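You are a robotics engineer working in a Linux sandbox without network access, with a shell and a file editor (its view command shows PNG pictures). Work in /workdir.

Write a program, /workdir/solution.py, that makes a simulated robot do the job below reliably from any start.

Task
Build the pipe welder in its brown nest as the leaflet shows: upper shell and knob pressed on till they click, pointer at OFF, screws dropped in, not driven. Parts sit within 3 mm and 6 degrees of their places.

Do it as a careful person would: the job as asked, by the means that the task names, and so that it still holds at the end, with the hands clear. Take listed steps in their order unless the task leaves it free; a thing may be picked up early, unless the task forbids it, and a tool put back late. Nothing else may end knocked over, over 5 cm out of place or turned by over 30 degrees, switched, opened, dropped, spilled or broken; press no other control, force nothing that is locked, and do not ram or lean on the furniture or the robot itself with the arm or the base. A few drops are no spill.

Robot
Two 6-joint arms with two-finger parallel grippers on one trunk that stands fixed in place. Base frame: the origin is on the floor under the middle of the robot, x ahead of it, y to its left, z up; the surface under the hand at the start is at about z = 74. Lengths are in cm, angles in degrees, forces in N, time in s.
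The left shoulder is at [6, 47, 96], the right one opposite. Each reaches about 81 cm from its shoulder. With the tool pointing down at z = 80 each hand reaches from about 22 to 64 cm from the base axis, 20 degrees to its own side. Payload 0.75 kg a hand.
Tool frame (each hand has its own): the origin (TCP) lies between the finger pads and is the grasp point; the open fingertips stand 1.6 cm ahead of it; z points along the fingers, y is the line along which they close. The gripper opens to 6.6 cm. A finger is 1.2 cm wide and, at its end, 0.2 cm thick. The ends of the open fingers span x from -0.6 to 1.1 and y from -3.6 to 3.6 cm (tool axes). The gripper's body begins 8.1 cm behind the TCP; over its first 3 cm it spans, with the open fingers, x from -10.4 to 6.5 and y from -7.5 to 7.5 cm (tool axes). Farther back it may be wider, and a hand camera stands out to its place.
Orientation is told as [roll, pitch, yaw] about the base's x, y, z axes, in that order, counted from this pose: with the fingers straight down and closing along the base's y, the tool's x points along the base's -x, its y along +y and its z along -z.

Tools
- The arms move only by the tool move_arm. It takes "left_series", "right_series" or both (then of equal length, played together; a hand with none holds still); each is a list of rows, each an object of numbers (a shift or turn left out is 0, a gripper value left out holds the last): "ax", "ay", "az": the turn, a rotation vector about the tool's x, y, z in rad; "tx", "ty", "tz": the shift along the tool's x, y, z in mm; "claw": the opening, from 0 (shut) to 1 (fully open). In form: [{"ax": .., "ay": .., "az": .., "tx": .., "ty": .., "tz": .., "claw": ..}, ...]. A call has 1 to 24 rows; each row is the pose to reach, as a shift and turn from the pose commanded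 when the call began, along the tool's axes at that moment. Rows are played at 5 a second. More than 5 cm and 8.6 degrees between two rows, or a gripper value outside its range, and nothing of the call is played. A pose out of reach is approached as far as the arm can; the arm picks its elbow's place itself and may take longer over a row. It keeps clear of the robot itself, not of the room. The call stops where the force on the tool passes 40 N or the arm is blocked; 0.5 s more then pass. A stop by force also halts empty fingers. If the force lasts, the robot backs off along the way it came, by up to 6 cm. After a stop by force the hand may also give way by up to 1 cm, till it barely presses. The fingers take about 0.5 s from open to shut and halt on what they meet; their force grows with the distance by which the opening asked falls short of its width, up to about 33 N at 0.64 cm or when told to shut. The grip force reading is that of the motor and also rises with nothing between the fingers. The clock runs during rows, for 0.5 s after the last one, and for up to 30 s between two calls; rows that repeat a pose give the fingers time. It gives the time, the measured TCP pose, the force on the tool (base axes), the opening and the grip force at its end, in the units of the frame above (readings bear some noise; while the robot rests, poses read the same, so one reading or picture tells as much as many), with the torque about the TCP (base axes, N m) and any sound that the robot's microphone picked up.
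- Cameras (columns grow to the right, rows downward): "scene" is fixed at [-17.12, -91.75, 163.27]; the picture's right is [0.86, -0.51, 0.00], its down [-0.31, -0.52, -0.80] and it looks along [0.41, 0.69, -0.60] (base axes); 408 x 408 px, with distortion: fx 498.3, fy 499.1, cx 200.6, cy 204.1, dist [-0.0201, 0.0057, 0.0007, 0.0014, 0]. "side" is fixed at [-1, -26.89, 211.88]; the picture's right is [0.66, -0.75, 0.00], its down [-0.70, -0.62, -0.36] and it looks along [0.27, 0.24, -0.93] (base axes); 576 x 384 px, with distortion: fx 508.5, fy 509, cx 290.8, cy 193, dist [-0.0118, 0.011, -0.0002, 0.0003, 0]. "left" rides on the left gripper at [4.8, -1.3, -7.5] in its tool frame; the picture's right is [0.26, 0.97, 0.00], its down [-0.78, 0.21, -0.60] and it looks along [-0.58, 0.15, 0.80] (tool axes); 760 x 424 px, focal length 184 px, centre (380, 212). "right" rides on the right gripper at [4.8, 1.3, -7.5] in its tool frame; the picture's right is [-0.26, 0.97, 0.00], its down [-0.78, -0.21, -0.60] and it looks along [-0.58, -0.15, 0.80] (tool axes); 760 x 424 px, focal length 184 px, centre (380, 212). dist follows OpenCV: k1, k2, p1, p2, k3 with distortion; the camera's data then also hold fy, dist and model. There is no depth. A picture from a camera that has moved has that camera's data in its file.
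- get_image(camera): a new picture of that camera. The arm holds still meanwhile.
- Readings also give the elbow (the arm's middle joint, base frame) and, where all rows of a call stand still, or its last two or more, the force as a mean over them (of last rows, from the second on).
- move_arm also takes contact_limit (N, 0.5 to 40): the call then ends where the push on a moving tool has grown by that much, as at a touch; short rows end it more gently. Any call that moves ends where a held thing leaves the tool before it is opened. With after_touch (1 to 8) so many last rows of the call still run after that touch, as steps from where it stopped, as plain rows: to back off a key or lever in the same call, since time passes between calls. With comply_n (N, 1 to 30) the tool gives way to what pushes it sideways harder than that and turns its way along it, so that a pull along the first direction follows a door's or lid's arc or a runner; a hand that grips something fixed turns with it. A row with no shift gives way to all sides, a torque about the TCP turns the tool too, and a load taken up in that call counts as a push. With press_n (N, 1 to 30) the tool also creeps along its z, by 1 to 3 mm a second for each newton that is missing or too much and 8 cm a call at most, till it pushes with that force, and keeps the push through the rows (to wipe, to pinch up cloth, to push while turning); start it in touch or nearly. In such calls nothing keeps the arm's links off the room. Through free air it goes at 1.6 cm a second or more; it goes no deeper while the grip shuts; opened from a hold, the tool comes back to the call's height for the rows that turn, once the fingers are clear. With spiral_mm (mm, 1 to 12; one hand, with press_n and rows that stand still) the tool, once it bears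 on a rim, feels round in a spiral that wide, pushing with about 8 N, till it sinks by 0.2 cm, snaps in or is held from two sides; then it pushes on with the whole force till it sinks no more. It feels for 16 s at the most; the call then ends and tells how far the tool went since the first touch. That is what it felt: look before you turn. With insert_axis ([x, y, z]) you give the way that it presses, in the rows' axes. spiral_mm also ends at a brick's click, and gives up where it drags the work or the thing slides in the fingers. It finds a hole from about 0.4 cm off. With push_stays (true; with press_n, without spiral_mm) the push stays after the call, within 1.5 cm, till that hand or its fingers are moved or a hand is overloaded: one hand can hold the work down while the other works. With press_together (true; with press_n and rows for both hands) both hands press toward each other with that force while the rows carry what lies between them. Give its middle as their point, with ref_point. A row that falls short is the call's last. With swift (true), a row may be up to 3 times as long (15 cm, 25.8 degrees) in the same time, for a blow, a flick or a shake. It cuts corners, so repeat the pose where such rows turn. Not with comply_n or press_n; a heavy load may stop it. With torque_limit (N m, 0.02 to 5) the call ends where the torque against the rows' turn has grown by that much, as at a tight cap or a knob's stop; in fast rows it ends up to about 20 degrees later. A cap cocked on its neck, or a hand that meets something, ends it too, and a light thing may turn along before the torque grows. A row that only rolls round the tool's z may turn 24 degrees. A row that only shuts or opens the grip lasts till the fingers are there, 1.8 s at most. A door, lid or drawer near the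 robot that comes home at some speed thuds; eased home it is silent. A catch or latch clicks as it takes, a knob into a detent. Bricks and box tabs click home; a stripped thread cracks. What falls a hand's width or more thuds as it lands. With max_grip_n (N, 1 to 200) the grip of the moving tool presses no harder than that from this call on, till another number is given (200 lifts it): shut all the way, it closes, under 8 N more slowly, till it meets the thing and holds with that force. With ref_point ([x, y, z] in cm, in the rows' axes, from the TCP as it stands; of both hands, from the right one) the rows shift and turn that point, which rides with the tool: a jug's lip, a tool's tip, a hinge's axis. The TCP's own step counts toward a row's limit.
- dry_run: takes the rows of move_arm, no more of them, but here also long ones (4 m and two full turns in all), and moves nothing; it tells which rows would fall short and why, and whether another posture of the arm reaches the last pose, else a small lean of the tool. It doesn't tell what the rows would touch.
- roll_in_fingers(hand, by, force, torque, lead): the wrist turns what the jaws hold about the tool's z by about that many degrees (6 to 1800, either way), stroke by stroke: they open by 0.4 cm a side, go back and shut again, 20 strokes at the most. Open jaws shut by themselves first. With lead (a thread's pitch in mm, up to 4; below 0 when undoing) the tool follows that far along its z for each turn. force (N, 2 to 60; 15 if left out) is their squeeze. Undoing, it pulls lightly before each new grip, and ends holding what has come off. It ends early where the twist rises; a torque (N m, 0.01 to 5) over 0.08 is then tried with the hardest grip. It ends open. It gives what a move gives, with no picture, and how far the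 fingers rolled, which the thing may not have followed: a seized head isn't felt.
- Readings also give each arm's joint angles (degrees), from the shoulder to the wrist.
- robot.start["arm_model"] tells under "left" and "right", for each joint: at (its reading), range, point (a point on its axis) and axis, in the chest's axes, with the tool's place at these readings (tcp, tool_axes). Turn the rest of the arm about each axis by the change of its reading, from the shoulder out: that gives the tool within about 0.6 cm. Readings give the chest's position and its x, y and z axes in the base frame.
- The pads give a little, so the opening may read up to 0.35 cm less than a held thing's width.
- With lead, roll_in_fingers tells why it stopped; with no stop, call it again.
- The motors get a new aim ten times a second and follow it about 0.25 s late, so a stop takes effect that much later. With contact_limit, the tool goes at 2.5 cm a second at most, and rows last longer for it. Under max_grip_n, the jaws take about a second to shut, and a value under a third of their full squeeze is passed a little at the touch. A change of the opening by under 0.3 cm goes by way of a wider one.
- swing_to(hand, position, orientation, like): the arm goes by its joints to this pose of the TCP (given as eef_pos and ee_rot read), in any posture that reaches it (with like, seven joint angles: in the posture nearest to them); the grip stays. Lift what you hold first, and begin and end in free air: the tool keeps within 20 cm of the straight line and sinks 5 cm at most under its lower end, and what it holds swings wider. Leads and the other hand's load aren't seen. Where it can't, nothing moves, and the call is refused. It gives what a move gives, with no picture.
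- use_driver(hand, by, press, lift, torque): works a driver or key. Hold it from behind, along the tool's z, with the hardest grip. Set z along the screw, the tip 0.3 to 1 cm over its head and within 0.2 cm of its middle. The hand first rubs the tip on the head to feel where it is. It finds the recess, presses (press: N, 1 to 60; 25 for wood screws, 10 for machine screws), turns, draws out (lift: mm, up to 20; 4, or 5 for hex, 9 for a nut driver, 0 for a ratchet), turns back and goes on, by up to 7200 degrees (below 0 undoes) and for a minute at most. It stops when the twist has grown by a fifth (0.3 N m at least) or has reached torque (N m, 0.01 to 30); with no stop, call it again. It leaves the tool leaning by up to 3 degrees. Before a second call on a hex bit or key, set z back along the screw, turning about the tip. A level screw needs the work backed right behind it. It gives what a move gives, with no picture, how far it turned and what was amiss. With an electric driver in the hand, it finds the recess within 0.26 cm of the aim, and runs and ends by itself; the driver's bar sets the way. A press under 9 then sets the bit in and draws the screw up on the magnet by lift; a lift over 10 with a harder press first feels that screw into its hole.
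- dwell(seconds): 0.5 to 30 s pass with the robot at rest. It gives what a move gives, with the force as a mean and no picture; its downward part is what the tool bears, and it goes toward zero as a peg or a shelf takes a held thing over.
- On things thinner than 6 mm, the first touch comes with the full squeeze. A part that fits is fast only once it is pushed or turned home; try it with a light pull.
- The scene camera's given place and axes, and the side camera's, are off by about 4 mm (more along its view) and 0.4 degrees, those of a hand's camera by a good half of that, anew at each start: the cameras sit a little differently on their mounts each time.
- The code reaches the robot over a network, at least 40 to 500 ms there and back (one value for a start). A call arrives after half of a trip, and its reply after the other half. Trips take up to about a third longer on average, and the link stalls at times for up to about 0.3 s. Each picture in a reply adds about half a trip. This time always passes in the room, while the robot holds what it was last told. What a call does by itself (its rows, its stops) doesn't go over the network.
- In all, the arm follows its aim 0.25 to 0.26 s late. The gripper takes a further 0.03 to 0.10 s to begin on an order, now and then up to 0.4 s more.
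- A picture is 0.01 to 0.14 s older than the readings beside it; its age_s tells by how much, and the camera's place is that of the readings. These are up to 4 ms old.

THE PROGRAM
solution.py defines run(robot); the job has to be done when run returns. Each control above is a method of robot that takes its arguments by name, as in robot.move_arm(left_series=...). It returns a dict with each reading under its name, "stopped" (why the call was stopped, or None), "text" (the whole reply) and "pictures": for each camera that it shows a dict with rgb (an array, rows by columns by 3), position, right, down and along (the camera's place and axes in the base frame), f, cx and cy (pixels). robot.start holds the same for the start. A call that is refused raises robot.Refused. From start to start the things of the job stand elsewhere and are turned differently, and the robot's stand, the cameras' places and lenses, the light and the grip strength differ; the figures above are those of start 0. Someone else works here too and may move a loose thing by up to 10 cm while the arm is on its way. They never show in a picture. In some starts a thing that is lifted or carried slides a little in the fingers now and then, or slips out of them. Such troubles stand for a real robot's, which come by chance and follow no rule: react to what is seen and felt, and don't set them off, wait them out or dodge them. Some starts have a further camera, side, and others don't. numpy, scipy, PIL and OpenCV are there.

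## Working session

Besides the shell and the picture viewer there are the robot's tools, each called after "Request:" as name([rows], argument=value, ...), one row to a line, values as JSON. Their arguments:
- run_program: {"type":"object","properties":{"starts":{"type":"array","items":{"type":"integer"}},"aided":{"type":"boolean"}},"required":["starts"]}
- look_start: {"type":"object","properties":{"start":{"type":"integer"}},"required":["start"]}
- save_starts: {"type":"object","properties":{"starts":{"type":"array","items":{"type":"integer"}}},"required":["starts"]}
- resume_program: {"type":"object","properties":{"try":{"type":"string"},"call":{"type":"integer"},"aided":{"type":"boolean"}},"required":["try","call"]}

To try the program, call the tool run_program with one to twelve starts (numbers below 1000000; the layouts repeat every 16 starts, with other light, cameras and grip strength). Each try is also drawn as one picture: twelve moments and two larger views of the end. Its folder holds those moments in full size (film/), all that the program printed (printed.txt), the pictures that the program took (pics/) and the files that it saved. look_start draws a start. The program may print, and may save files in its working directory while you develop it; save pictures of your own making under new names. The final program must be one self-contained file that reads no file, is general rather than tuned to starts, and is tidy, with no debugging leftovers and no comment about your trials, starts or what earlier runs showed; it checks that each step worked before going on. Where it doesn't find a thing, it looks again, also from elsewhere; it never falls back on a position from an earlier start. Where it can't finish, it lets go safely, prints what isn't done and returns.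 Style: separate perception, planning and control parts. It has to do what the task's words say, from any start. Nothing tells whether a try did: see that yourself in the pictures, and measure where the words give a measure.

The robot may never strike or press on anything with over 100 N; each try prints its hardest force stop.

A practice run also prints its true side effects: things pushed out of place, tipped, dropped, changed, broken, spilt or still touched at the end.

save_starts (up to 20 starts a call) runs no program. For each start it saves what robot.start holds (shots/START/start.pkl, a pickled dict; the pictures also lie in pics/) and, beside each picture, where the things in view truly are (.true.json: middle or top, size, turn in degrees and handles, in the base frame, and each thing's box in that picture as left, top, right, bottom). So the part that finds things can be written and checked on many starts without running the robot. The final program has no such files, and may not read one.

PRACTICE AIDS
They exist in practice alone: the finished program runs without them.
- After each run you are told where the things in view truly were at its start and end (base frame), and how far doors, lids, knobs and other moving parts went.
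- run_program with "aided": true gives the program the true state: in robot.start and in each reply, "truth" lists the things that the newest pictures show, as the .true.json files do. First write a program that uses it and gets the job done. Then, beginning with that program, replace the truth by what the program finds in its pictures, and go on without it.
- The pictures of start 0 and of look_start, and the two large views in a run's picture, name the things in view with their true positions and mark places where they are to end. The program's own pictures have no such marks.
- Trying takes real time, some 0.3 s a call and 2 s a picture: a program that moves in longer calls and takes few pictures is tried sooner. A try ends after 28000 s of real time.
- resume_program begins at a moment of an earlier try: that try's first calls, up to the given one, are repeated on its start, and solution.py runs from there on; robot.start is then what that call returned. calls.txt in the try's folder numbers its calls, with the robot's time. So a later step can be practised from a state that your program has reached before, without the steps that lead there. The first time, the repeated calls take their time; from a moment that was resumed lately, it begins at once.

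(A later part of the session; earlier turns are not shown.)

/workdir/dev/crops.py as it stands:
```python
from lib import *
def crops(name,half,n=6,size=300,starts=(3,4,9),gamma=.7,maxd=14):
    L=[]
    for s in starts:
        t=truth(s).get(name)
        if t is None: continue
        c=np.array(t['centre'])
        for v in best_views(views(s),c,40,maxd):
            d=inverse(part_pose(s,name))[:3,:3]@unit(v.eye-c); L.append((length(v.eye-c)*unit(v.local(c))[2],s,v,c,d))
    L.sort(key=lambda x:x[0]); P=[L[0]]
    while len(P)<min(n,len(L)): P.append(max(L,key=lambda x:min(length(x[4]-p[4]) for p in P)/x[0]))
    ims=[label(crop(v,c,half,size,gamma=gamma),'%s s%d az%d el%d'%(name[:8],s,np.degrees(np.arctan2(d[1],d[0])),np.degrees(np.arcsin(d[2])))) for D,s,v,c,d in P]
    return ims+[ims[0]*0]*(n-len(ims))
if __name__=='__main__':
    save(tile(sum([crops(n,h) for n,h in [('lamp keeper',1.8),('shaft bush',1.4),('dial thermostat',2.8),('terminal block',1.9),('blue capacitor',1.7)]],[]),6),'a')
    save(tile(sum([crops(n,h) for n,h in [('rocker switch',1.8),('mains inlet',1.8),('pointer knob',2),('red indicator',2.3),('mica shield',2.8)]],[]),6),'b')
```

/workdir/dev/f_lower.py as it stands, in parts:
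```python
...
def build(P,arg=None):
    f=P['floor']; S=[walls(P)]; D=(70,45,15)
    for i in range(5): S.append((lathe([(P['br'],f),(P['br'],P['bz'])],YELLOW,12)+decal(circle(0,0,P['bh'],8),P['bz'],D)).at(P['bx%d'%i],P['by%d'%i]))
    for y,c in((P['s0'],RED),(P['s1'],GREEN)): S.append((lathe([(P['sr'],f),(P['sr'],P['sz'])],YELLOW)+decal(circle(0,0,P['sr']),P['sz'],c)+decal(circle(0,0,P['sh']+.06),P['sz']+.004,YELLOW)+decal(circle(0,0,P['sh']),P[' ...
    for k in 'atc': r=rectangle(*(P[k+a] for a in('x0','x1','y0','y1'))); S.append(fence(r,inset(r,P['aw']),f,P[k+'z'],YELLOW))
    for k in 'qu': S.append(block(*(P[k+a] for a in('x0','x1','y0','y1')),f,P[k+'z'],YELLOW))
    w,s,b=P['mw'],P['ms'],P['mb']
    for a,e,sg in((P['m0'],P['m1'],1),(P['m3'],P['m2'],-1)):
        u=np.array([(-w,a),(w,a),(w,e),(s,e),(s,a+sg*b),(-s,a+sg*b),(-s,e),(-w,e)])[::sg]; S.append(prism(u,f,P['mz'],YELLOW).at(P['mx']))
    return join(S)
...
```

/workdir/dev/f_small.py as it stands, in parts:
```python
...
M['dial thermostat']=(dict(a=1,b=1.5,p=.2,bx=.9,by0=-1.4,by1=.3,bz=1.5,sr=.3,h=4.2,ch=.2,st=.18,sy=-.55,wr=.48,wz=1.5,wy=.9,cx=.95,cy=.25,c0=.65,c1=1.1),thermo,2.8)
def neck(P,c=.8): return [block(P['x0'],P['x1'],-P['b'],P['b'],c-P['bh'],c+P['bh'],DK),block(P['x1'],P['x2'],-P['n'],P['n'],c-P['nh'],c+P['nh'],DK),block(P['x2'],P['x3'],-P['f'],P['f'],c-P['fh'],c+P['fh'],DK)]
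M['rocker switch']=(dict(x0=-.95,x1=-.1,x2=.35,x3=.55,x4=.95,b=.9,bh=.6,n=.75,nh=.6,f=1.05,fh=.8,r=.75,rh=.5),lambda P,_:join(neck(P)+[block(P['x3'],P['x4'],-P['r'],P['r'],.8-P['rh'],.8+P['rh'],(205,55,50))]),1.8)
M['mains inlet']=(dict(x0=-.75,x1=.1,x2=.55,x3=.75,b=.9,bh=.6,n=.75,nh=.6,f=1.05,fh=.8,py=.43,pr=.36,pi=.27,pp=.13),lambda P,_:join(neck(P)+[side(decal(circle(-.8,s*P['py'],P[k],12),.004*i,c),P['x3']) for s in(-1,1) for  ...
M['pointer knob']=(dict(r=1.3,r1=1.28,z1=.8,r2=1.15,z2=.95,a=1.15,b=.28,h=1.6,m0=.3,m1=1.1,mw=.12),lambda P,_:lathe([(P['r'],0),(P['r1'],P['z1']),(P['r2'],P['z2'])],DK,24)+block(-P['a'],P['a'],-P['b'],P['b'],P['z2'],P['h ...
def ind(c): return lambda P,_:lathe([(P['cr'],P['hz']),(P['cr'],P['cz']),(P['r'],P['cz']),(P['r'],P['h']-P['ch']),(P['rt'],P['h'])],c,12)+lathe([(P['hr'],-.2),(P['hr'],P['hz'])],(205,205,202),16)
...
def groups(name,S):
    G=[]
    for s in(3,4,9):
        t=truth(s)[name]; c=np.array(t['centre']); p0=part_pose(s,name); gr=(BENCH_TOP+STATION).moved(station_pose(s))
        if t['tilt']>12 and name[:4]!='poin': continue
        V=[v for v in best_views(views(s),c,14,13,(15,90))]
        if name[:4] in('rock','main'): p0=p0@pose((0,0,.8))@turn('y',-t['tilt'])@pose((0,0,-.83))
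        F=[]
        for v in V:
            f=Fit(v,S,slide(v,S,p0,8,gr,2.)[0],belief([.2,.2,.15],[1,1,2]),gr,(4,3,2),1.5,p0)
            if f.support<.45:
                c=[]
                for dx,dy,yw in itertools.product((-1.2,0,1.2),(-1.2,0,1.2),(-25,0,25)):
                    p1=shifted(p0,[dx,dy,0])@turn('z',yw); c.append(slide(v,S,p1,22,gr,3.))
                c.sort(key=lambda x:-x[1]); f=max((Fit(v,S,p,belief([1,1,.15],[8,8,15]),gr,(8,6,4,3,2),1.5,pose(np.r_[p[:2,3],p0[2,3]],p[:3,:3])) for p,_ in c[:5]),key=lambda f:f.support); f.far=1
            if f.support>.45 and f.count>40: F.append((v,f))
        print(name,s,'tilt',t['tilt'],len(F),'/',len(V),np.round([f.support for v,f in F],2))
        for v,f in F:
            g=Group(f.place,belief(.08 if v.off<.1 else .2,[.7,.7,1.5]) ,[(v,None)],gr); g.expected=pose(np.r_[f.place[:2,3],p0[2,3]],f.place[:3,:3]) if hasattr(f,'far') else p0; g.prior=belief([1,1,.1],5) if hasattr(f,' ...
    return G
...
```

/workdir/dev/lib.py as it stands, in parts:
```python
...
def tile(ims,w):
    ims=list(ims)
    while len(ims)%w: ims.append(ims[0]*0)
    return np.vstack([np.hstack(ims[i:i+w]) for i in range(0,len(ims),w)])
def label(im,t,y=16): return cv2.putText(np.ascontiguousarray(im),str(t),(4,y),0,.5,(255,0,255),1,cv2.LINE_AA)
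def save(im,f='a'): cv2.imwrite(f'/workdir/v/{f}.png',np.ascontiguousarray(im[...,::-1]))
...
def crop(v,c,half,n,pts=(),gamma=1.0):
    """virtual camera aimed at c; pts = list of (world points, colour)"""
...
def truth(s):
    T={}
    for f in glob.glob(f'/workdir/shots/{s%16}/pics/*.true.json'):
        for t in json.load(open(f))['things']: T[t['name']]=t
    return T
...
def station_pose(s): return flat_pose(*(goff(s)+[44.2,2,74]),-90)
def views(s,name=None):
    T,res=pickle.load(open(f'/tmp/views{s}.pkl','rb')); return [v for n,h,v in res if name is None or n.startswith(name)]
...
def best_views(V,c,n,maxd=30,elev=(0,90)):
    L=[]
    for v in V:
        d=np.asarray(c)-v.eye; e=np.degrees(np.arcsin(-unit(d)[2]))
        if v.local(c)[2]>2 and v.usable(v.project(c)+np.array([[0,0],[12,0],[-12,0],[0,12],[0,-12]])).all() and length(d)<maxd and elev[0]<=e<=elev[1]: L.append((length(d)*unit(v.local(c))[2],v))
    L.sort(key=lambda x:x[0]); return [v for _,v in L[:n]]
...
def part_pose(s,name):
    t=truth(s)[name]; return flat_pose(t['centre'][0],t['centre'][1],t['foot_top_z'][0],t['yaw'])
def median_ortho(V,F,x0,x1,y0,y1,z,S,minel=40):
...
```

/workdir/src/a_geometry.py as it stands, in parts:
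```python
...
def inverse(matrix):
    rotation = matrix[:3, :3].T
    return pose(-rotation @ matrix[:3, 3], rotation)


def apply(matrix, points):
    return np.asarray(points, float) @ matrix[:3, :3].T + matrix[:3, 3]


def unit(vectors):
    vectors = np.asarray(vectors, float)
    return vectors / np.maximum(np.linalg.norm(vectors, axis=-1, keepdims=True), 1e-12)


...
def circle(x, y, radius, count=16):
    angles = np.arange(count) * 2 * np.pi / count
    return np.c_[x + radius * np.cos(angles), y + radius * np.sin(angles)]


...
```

View /workdir/v/a.png

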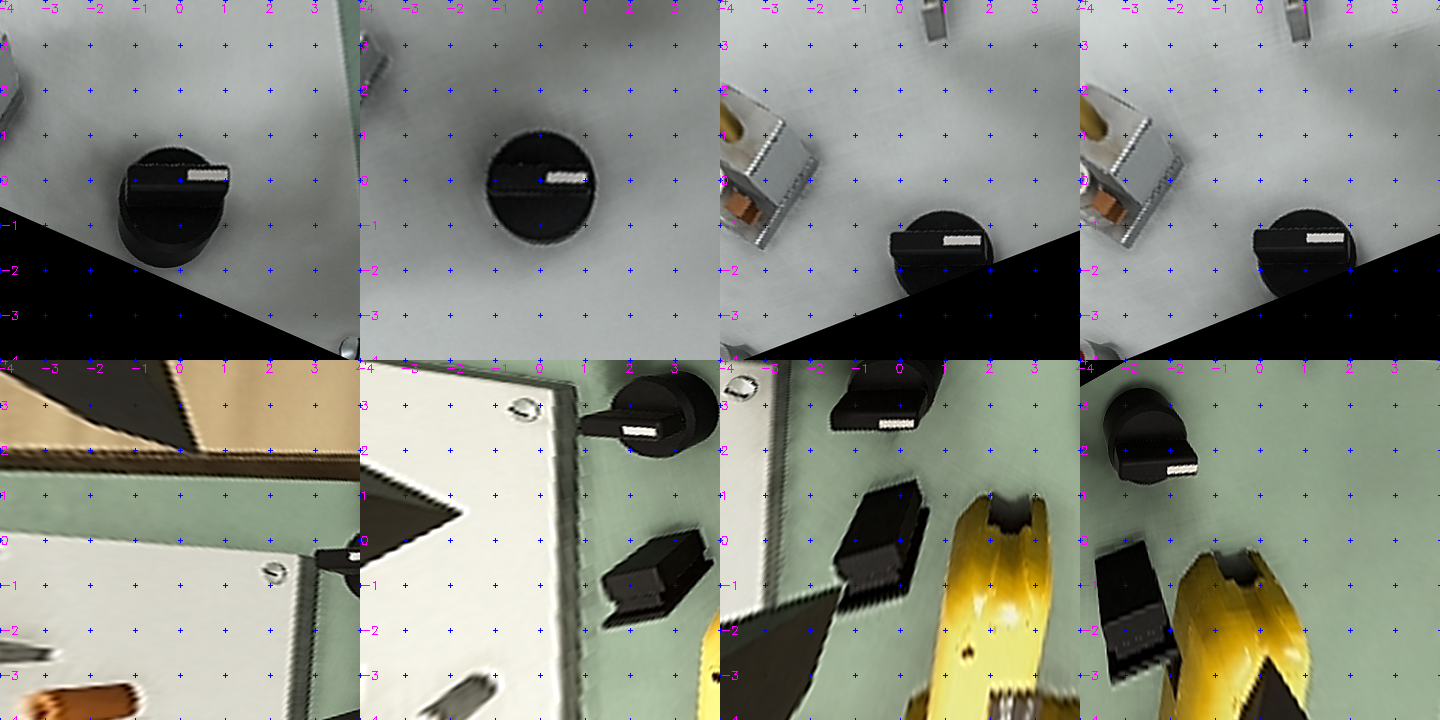

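```bash
cd /workdir/dev; python - <<'E'
s=open('f_small.py').read()
s=s.replace("t=truth(s)[name]; c=","if name not in truth(s): continue\n        t=truth(s)[name]; c=")
s=s.replace("if f.support<.45:","if f.support<TH:").replace("if f.support>.45 and","if f.support>TH and").replace("    G=[]\n    for s","    G=[]; TH=.3 if name[:4] in('poin','main') else .45\n    for s")
s=s.replace("m0=.3,m1=1.1","m0=.15,m1=1.02").replace("r=1.3,r1=1.28,z1=.8,r2=1.15,z2=.95,a=1.15","r=1.3,r1=1.3,z1=.82,r2=1.17,z2=.97,a=1.13").replace("x0=-.75,x1=.1,x2=.55,x3=.75","x0=-.75,x1=.1,x2=.5,x3=.72")
s=s.replace("for s in(3,4,9):","for s in((3,9) if name[:4] in('poin','main') else (3,4,9)):")
open('f_small.py','w').write(s)
E
time python f_small.py poin main 'red ' mica rock| grep -v '^reach'
```

```text
rocker switch 3 tilt 0 0 / 0 []
rocker switch 4 tilt 0 0 / 0 []
rocker switch 9 tilt 0 9 / 10 [0.52 0.68 0.47 0.52 0.53 0.47 0.45 0.46 0.48]
x0=-0.840(0.04) x1=0.007(0.04) x2=0.400(0.04) x3=0.628(0.04) x4=0.963(0.04) b=0.937 bh=0.642 n=0.745 nh=0.663 f=1.026 fh=0.867 r=0.733 rh=0.602
mains inlet 3 tilt 0 1 / 1 [0.39]
mains inlet 9 tilt 0 6 / 6 [0.64 0.48 0.55 0.42 0.45 0.38]
x0=-0.711(0.04) x1=0.119(0.04) x2=0.515(0.04) x3=0.736(0.04) b=0.937 bh=0.618 n=0.756 nh=0.630 f=1.035 fh=0.809 py=0.405 pr=0.359 pi=0.248 pp=0.117
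pointer knob 3 tilt 0 8 / 9 [0.3  0.44 0.39 0.46 0.31 0.43 0.42 0.4 ]
pointer knob 9 tilt 18 4 / 6 [0.51 0.43 0.35 0.44]
r=1.300 r1=1.304 z1=0.862(0.01) r2=1.225 z2=1.008 a=1.124 b=0.282 h=1.612 m0=0.217 m1=1.120 mw=0.108
red indicator 3 tilt 0 7 / 8 [0.62 0.47 0.53 0.51 0.54 0.58 0.6 ]
red indicator 9 tilt 0 7 / 8 [0.47 0.63 0.56 0.64 0.5  0.46 0.57]
cr=0.333 cz=0.733 r=0.210 h=2.887(0.02) ch=0.167(0.01) rt=0.118 hr=0.598 hz=0.702
mica shield 3 tilt 0 2 / 2 [0.64 0.6 ]
mica shield 4 tilt 0 2 / 5 [0.64 0.56]
mica shield 9 tilt 0 5 / 6 [0.48 0.71 0.61 0.61 0.64]
a=0.094 b=1.577 h=2.786(0.02) ha=0.249 hb=1.764 hz=0.759
real	0m10.827s
user	0m10.428s
sys	0m0.361s
```

View /workdir/v/a.png

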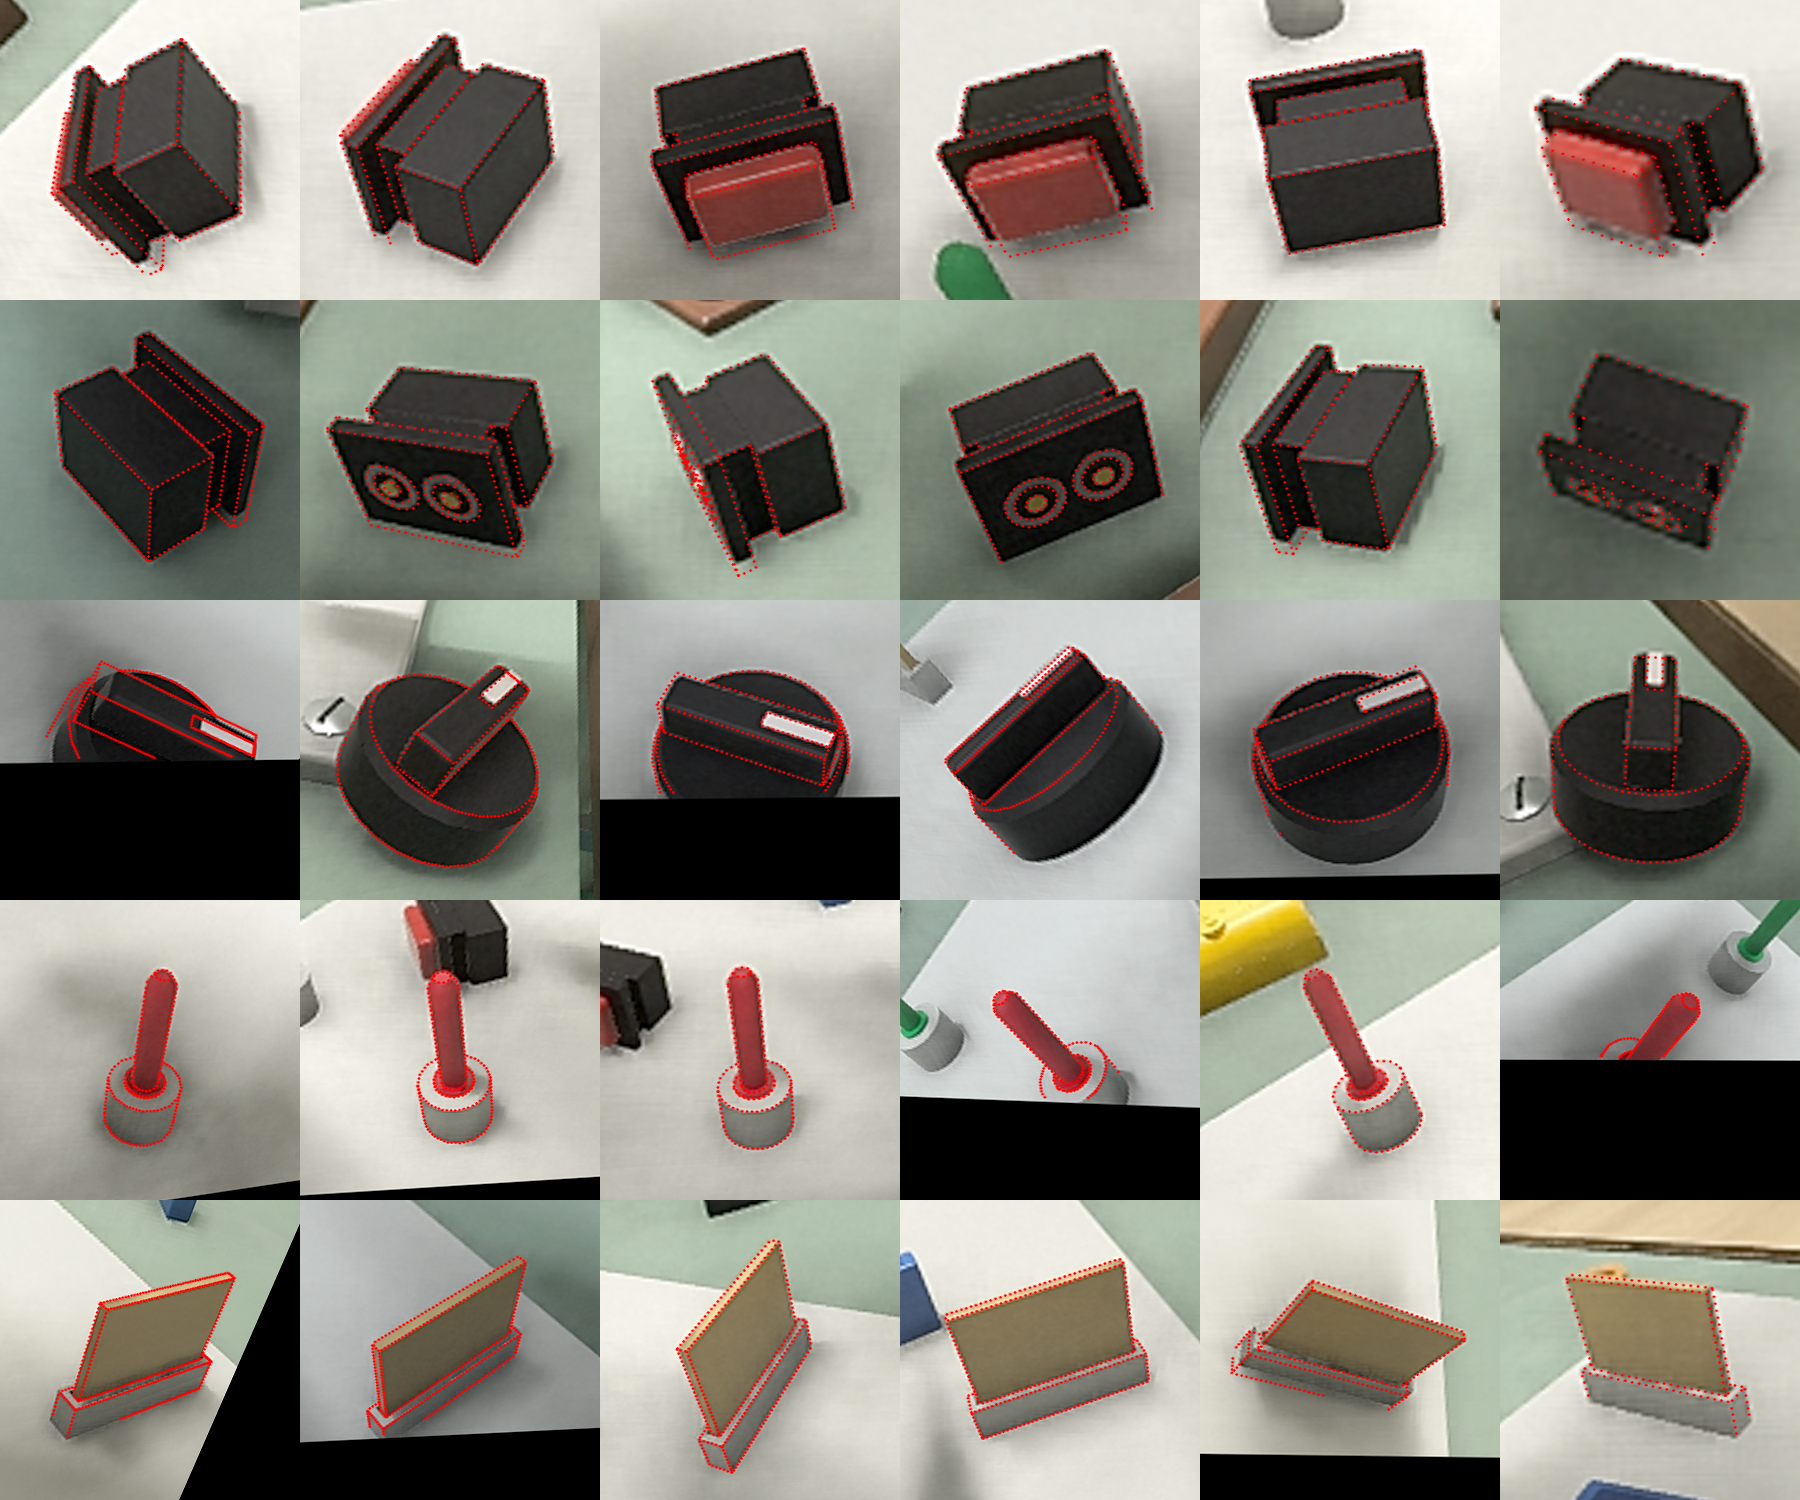

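```bash
cd /workdir/dev; python - <<'E'
s=open('f_small.py').read()
s=s.replace("c-P['bh'],c+P['bh']","0,P['bh']").replace("c-P['nh'],c+P['nh']","0,P['nh']").replace("c-P['fh'],c+P['fh']","0,P['fh']")
s=s.replace("bh=.6,n=.75,nh=.6,f=1.05,fh=.8","bh=1.3,n=.75,nh=1.3,f=1.05,fh=1.55").replace(".8-P['rh'],.8+P['rh']","P['r0'],P['r1']").replace("rh=.5","r0=.15,r1=1.25").replace("circle(-.8,s","circle(-P['pz'],s").replace("py=.43","pz=.7,py=.41")
s=s.replace("        if name[:4] in('rock','main'): p0=","        if 0: p0=")
open('f_small.py','w').write(s)
E
python f_small.py main rock| grep -v '^reach'
python - <<'E'
from lib import *
from crops import *
a=[];b=[]
for s in(9,4):
    F=part_pose(s,'upper shell'); print(truth(s)['upper shell']); a.append(median_ortho([v for v in views(s,'upper') if v.off<.1],F,-7.5,7.5,-6,6,1.9,60))
    F=part_pose(s,'heater unit'); print(truth(s)['heater unit']); b.append(median_ortho([v for v in views(s,'heater') if v.off<.1],F,-9,9,-3.5,3.5,3.5,50))
save(np.vstack([np.hstack(a),np.hstack(b)]))
save(tile(crops('upper shell',8,6,500,(4,9),.8,22)+crops('heater unit',9,6,500,(4,9),.8,22),4),'b')
E
```

```text
rocker switch 3 tilt 0 0 / 0 []
rocker switch 4 tilt 0 0 / 0 []
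rocker switch 9 tilt 0 9 / 10 [0.56 0.54 0.51 0.52 0.5  0.49 0.5  0.49 0.54]
x0=-0.876(0.04) x1=-0.026(0.04) x2=0.371(0.04) x3=0.596(0.04) x4=0.930(0.04) b=0.942 bh=1.284 n=0.755 nh=1.306 f=1.035 fh=1.507 r=0.740 r0=0.002(0.01) r1=1.235
mains inlet 3 tilt 0 1 / 1 [0.4]
mains inlet 9 tilt 0 6 / 6 [0.62 0.5  0.58 0.48 0.46 0.44]
x0=-0.731(0.04) x1=0.114(0.04) x2=0.515(0.04) x3=0.749(0.04) b=0.942 bh=1.281 n=0.764 nh=1.299(0.01) f=1.037 fh=1.490 pz=0.702 py=0.404 pr=0.358 pi=0.248 pp=0.117
{'name': 'upper shell', 'centre': [23.4, -40.3, 74.9], 'size': [14.1, 11.1, 1.9], 'yaw': -101.0, 'tilt': 0, 'foot_top_z': [74.0, 75.9], 'box': [66, 0, 145, 44]}
{'name': 'heater unit', 'centre': [44.0, 20.0, 75.8], 'size': [17.1, 5.5, 3.6], 'yaw': 6.0, 'tilt': 0, 'foot_top_z': [74.0, 77.6], 'box': [401, 161, 436, 225]}
{'name': 'upper shell', 'centre': [34.1, -30.9, 74.9], 'size': [14.1, 11.1, 1.9], 'yaw': -89.0, 'tilt': 0, 'foot_top_z': [74.0, 75.9], 'box': [131, 55, 228, 131]}
{'name': 'heater unit', 'centre': [54.2, 30.2, 76.1], 'size': [17.1, 5.5, 3.6], 'yaw': -12.0, 'tilt': 3, 'foot_top_z': [73.9, 78.4], 'box': [418, 228, 444, 260]}
```

View /workdir/v/a.png

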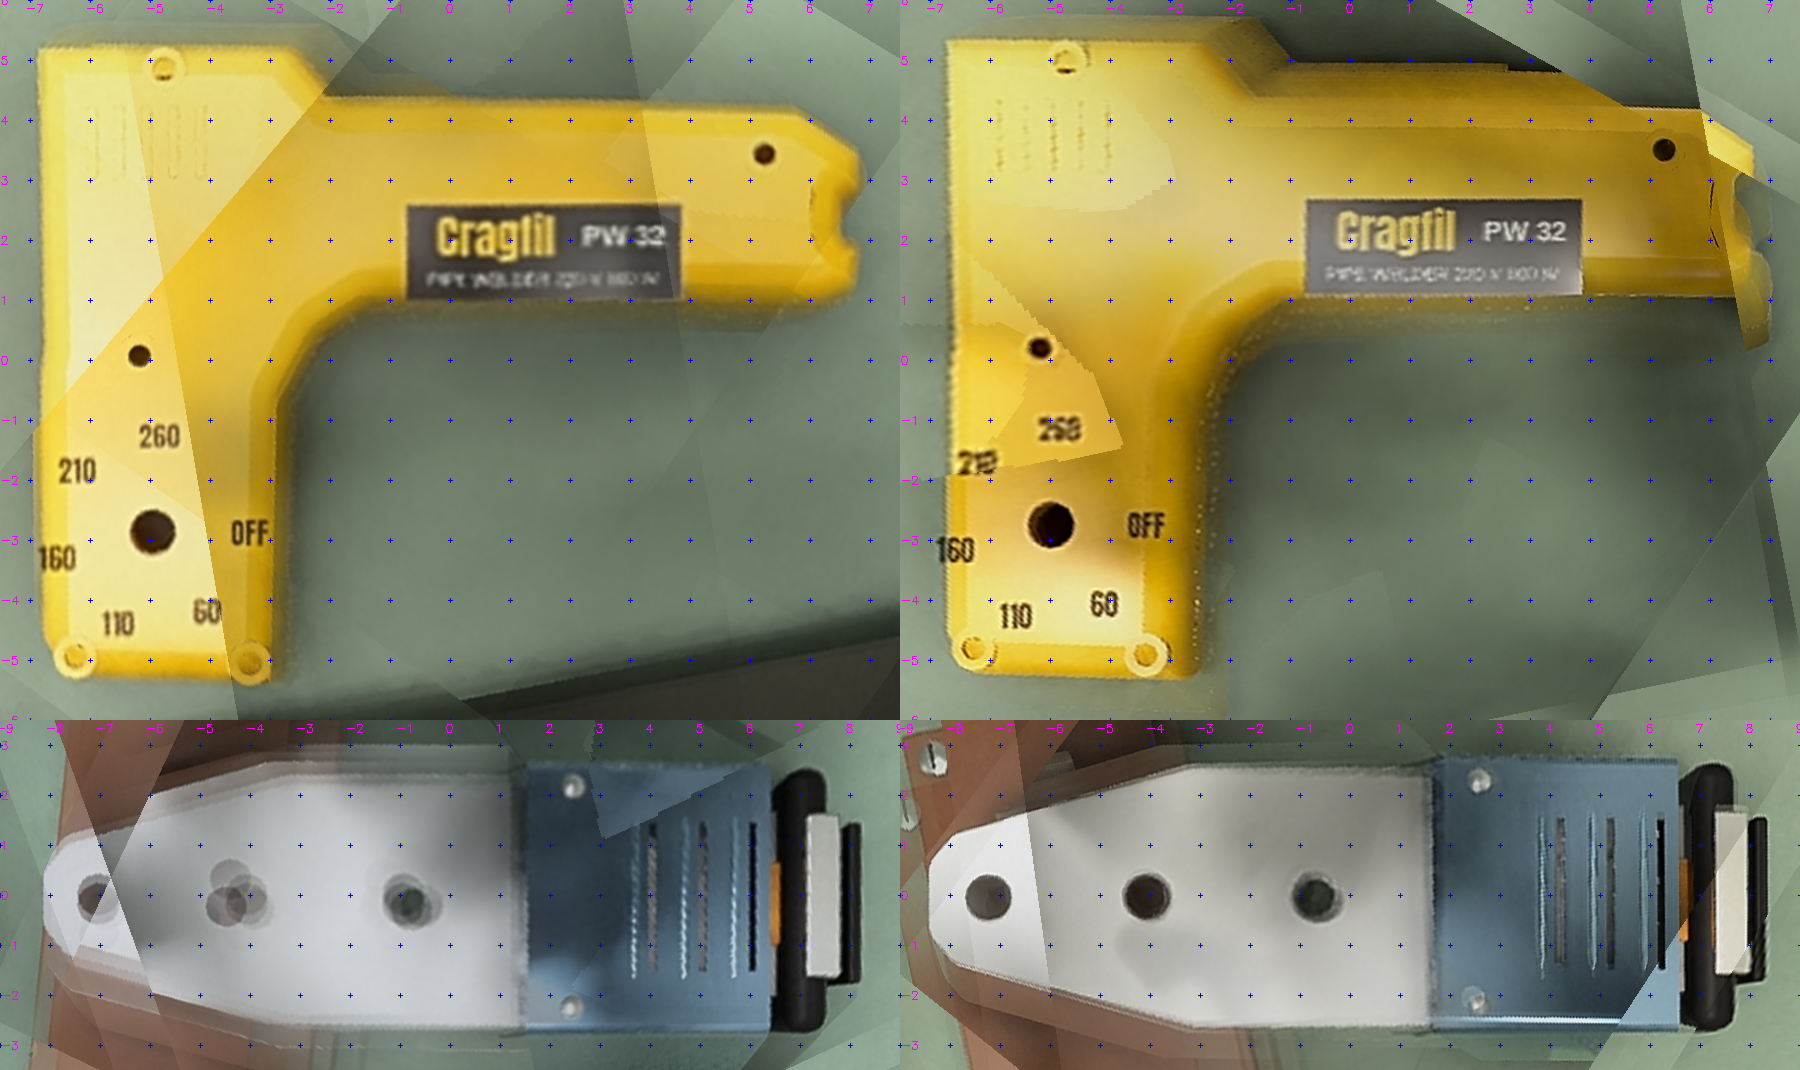

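View /workdir/v/b.png

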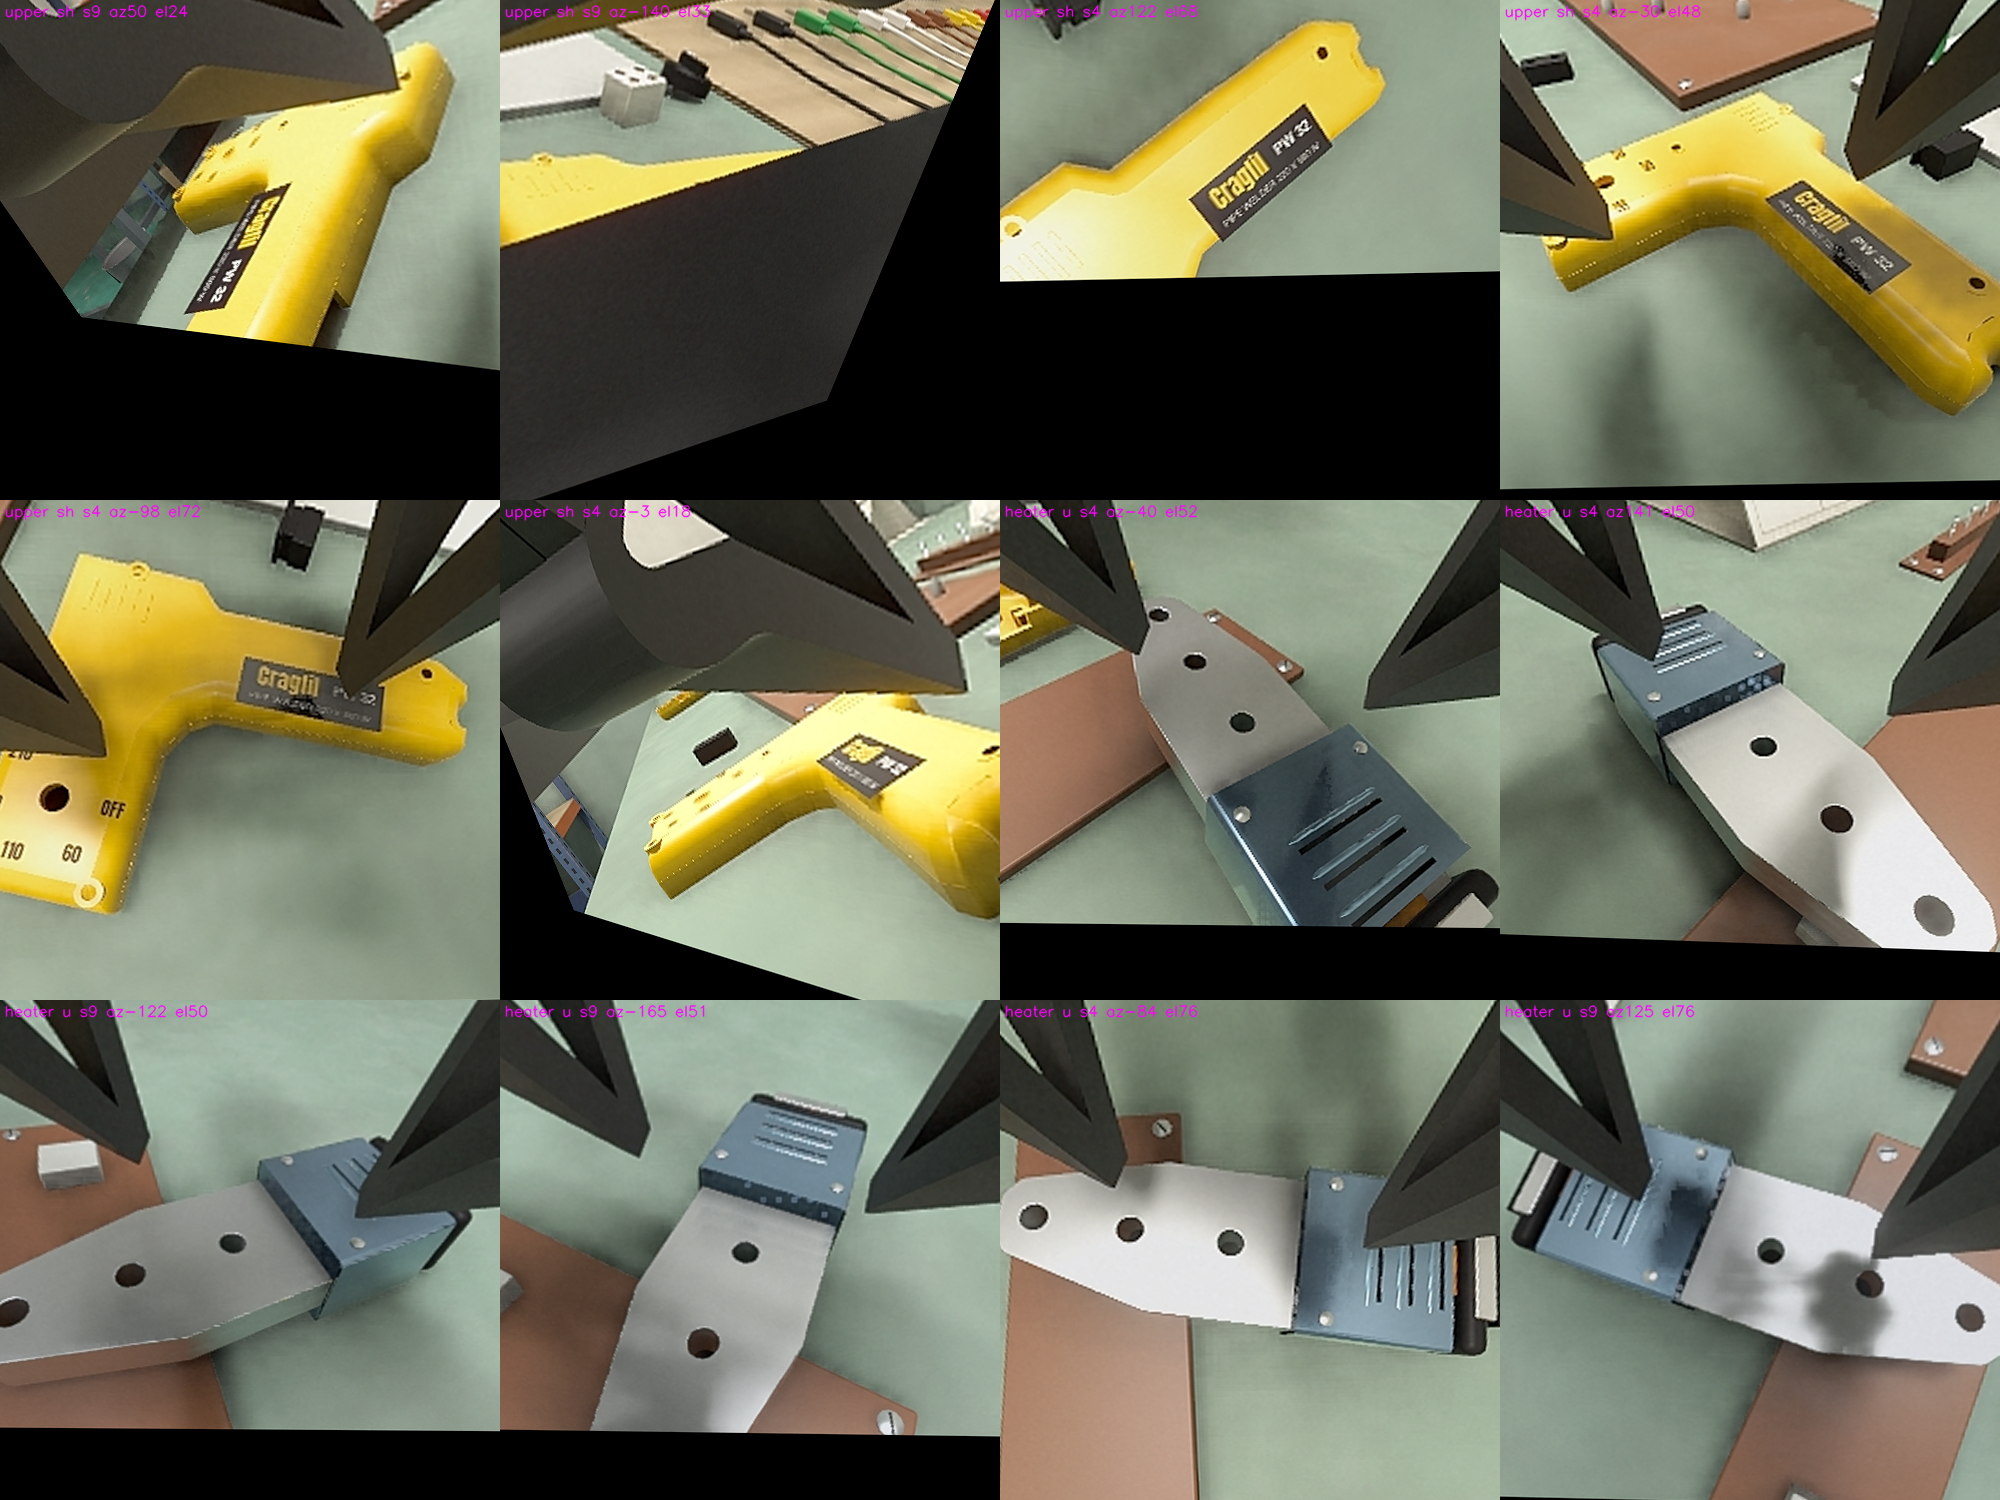

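```bash
cd /workdir/dev; python - <<'E'
from lib import *
L=[]
for s in(9,4,3):
    F=part_pose(s,'heater unit'); c=apply(F,[7.5,0,1.8])
    for v in best_views(views(s),c,7,16):
        d=inverse(F)[:3,:3]@unit(v.eye-c)
        if d[0]>-.3: L.append(label(crop(v,c,3.5,380,gamma=.6),'s%d az%d el%d'%(s,np.degrees(np.arctan2(d[1],d[0])),np.degrees(np.arcsin(d[2])))))
L=L[:10]
for s in(4,9):
    c=apply(station_pose(s),[0,13.5,2.4])
    for x in (0,3.5):
      c=apply(station_pose(s),[x,13.5,2.4])
      for v in best_views(views(s),c,3,14): L.append(crop(v,c,1.5,380,gamma=.8))
save(tile(L[:20],5))
E
```

```text
(no output)
```

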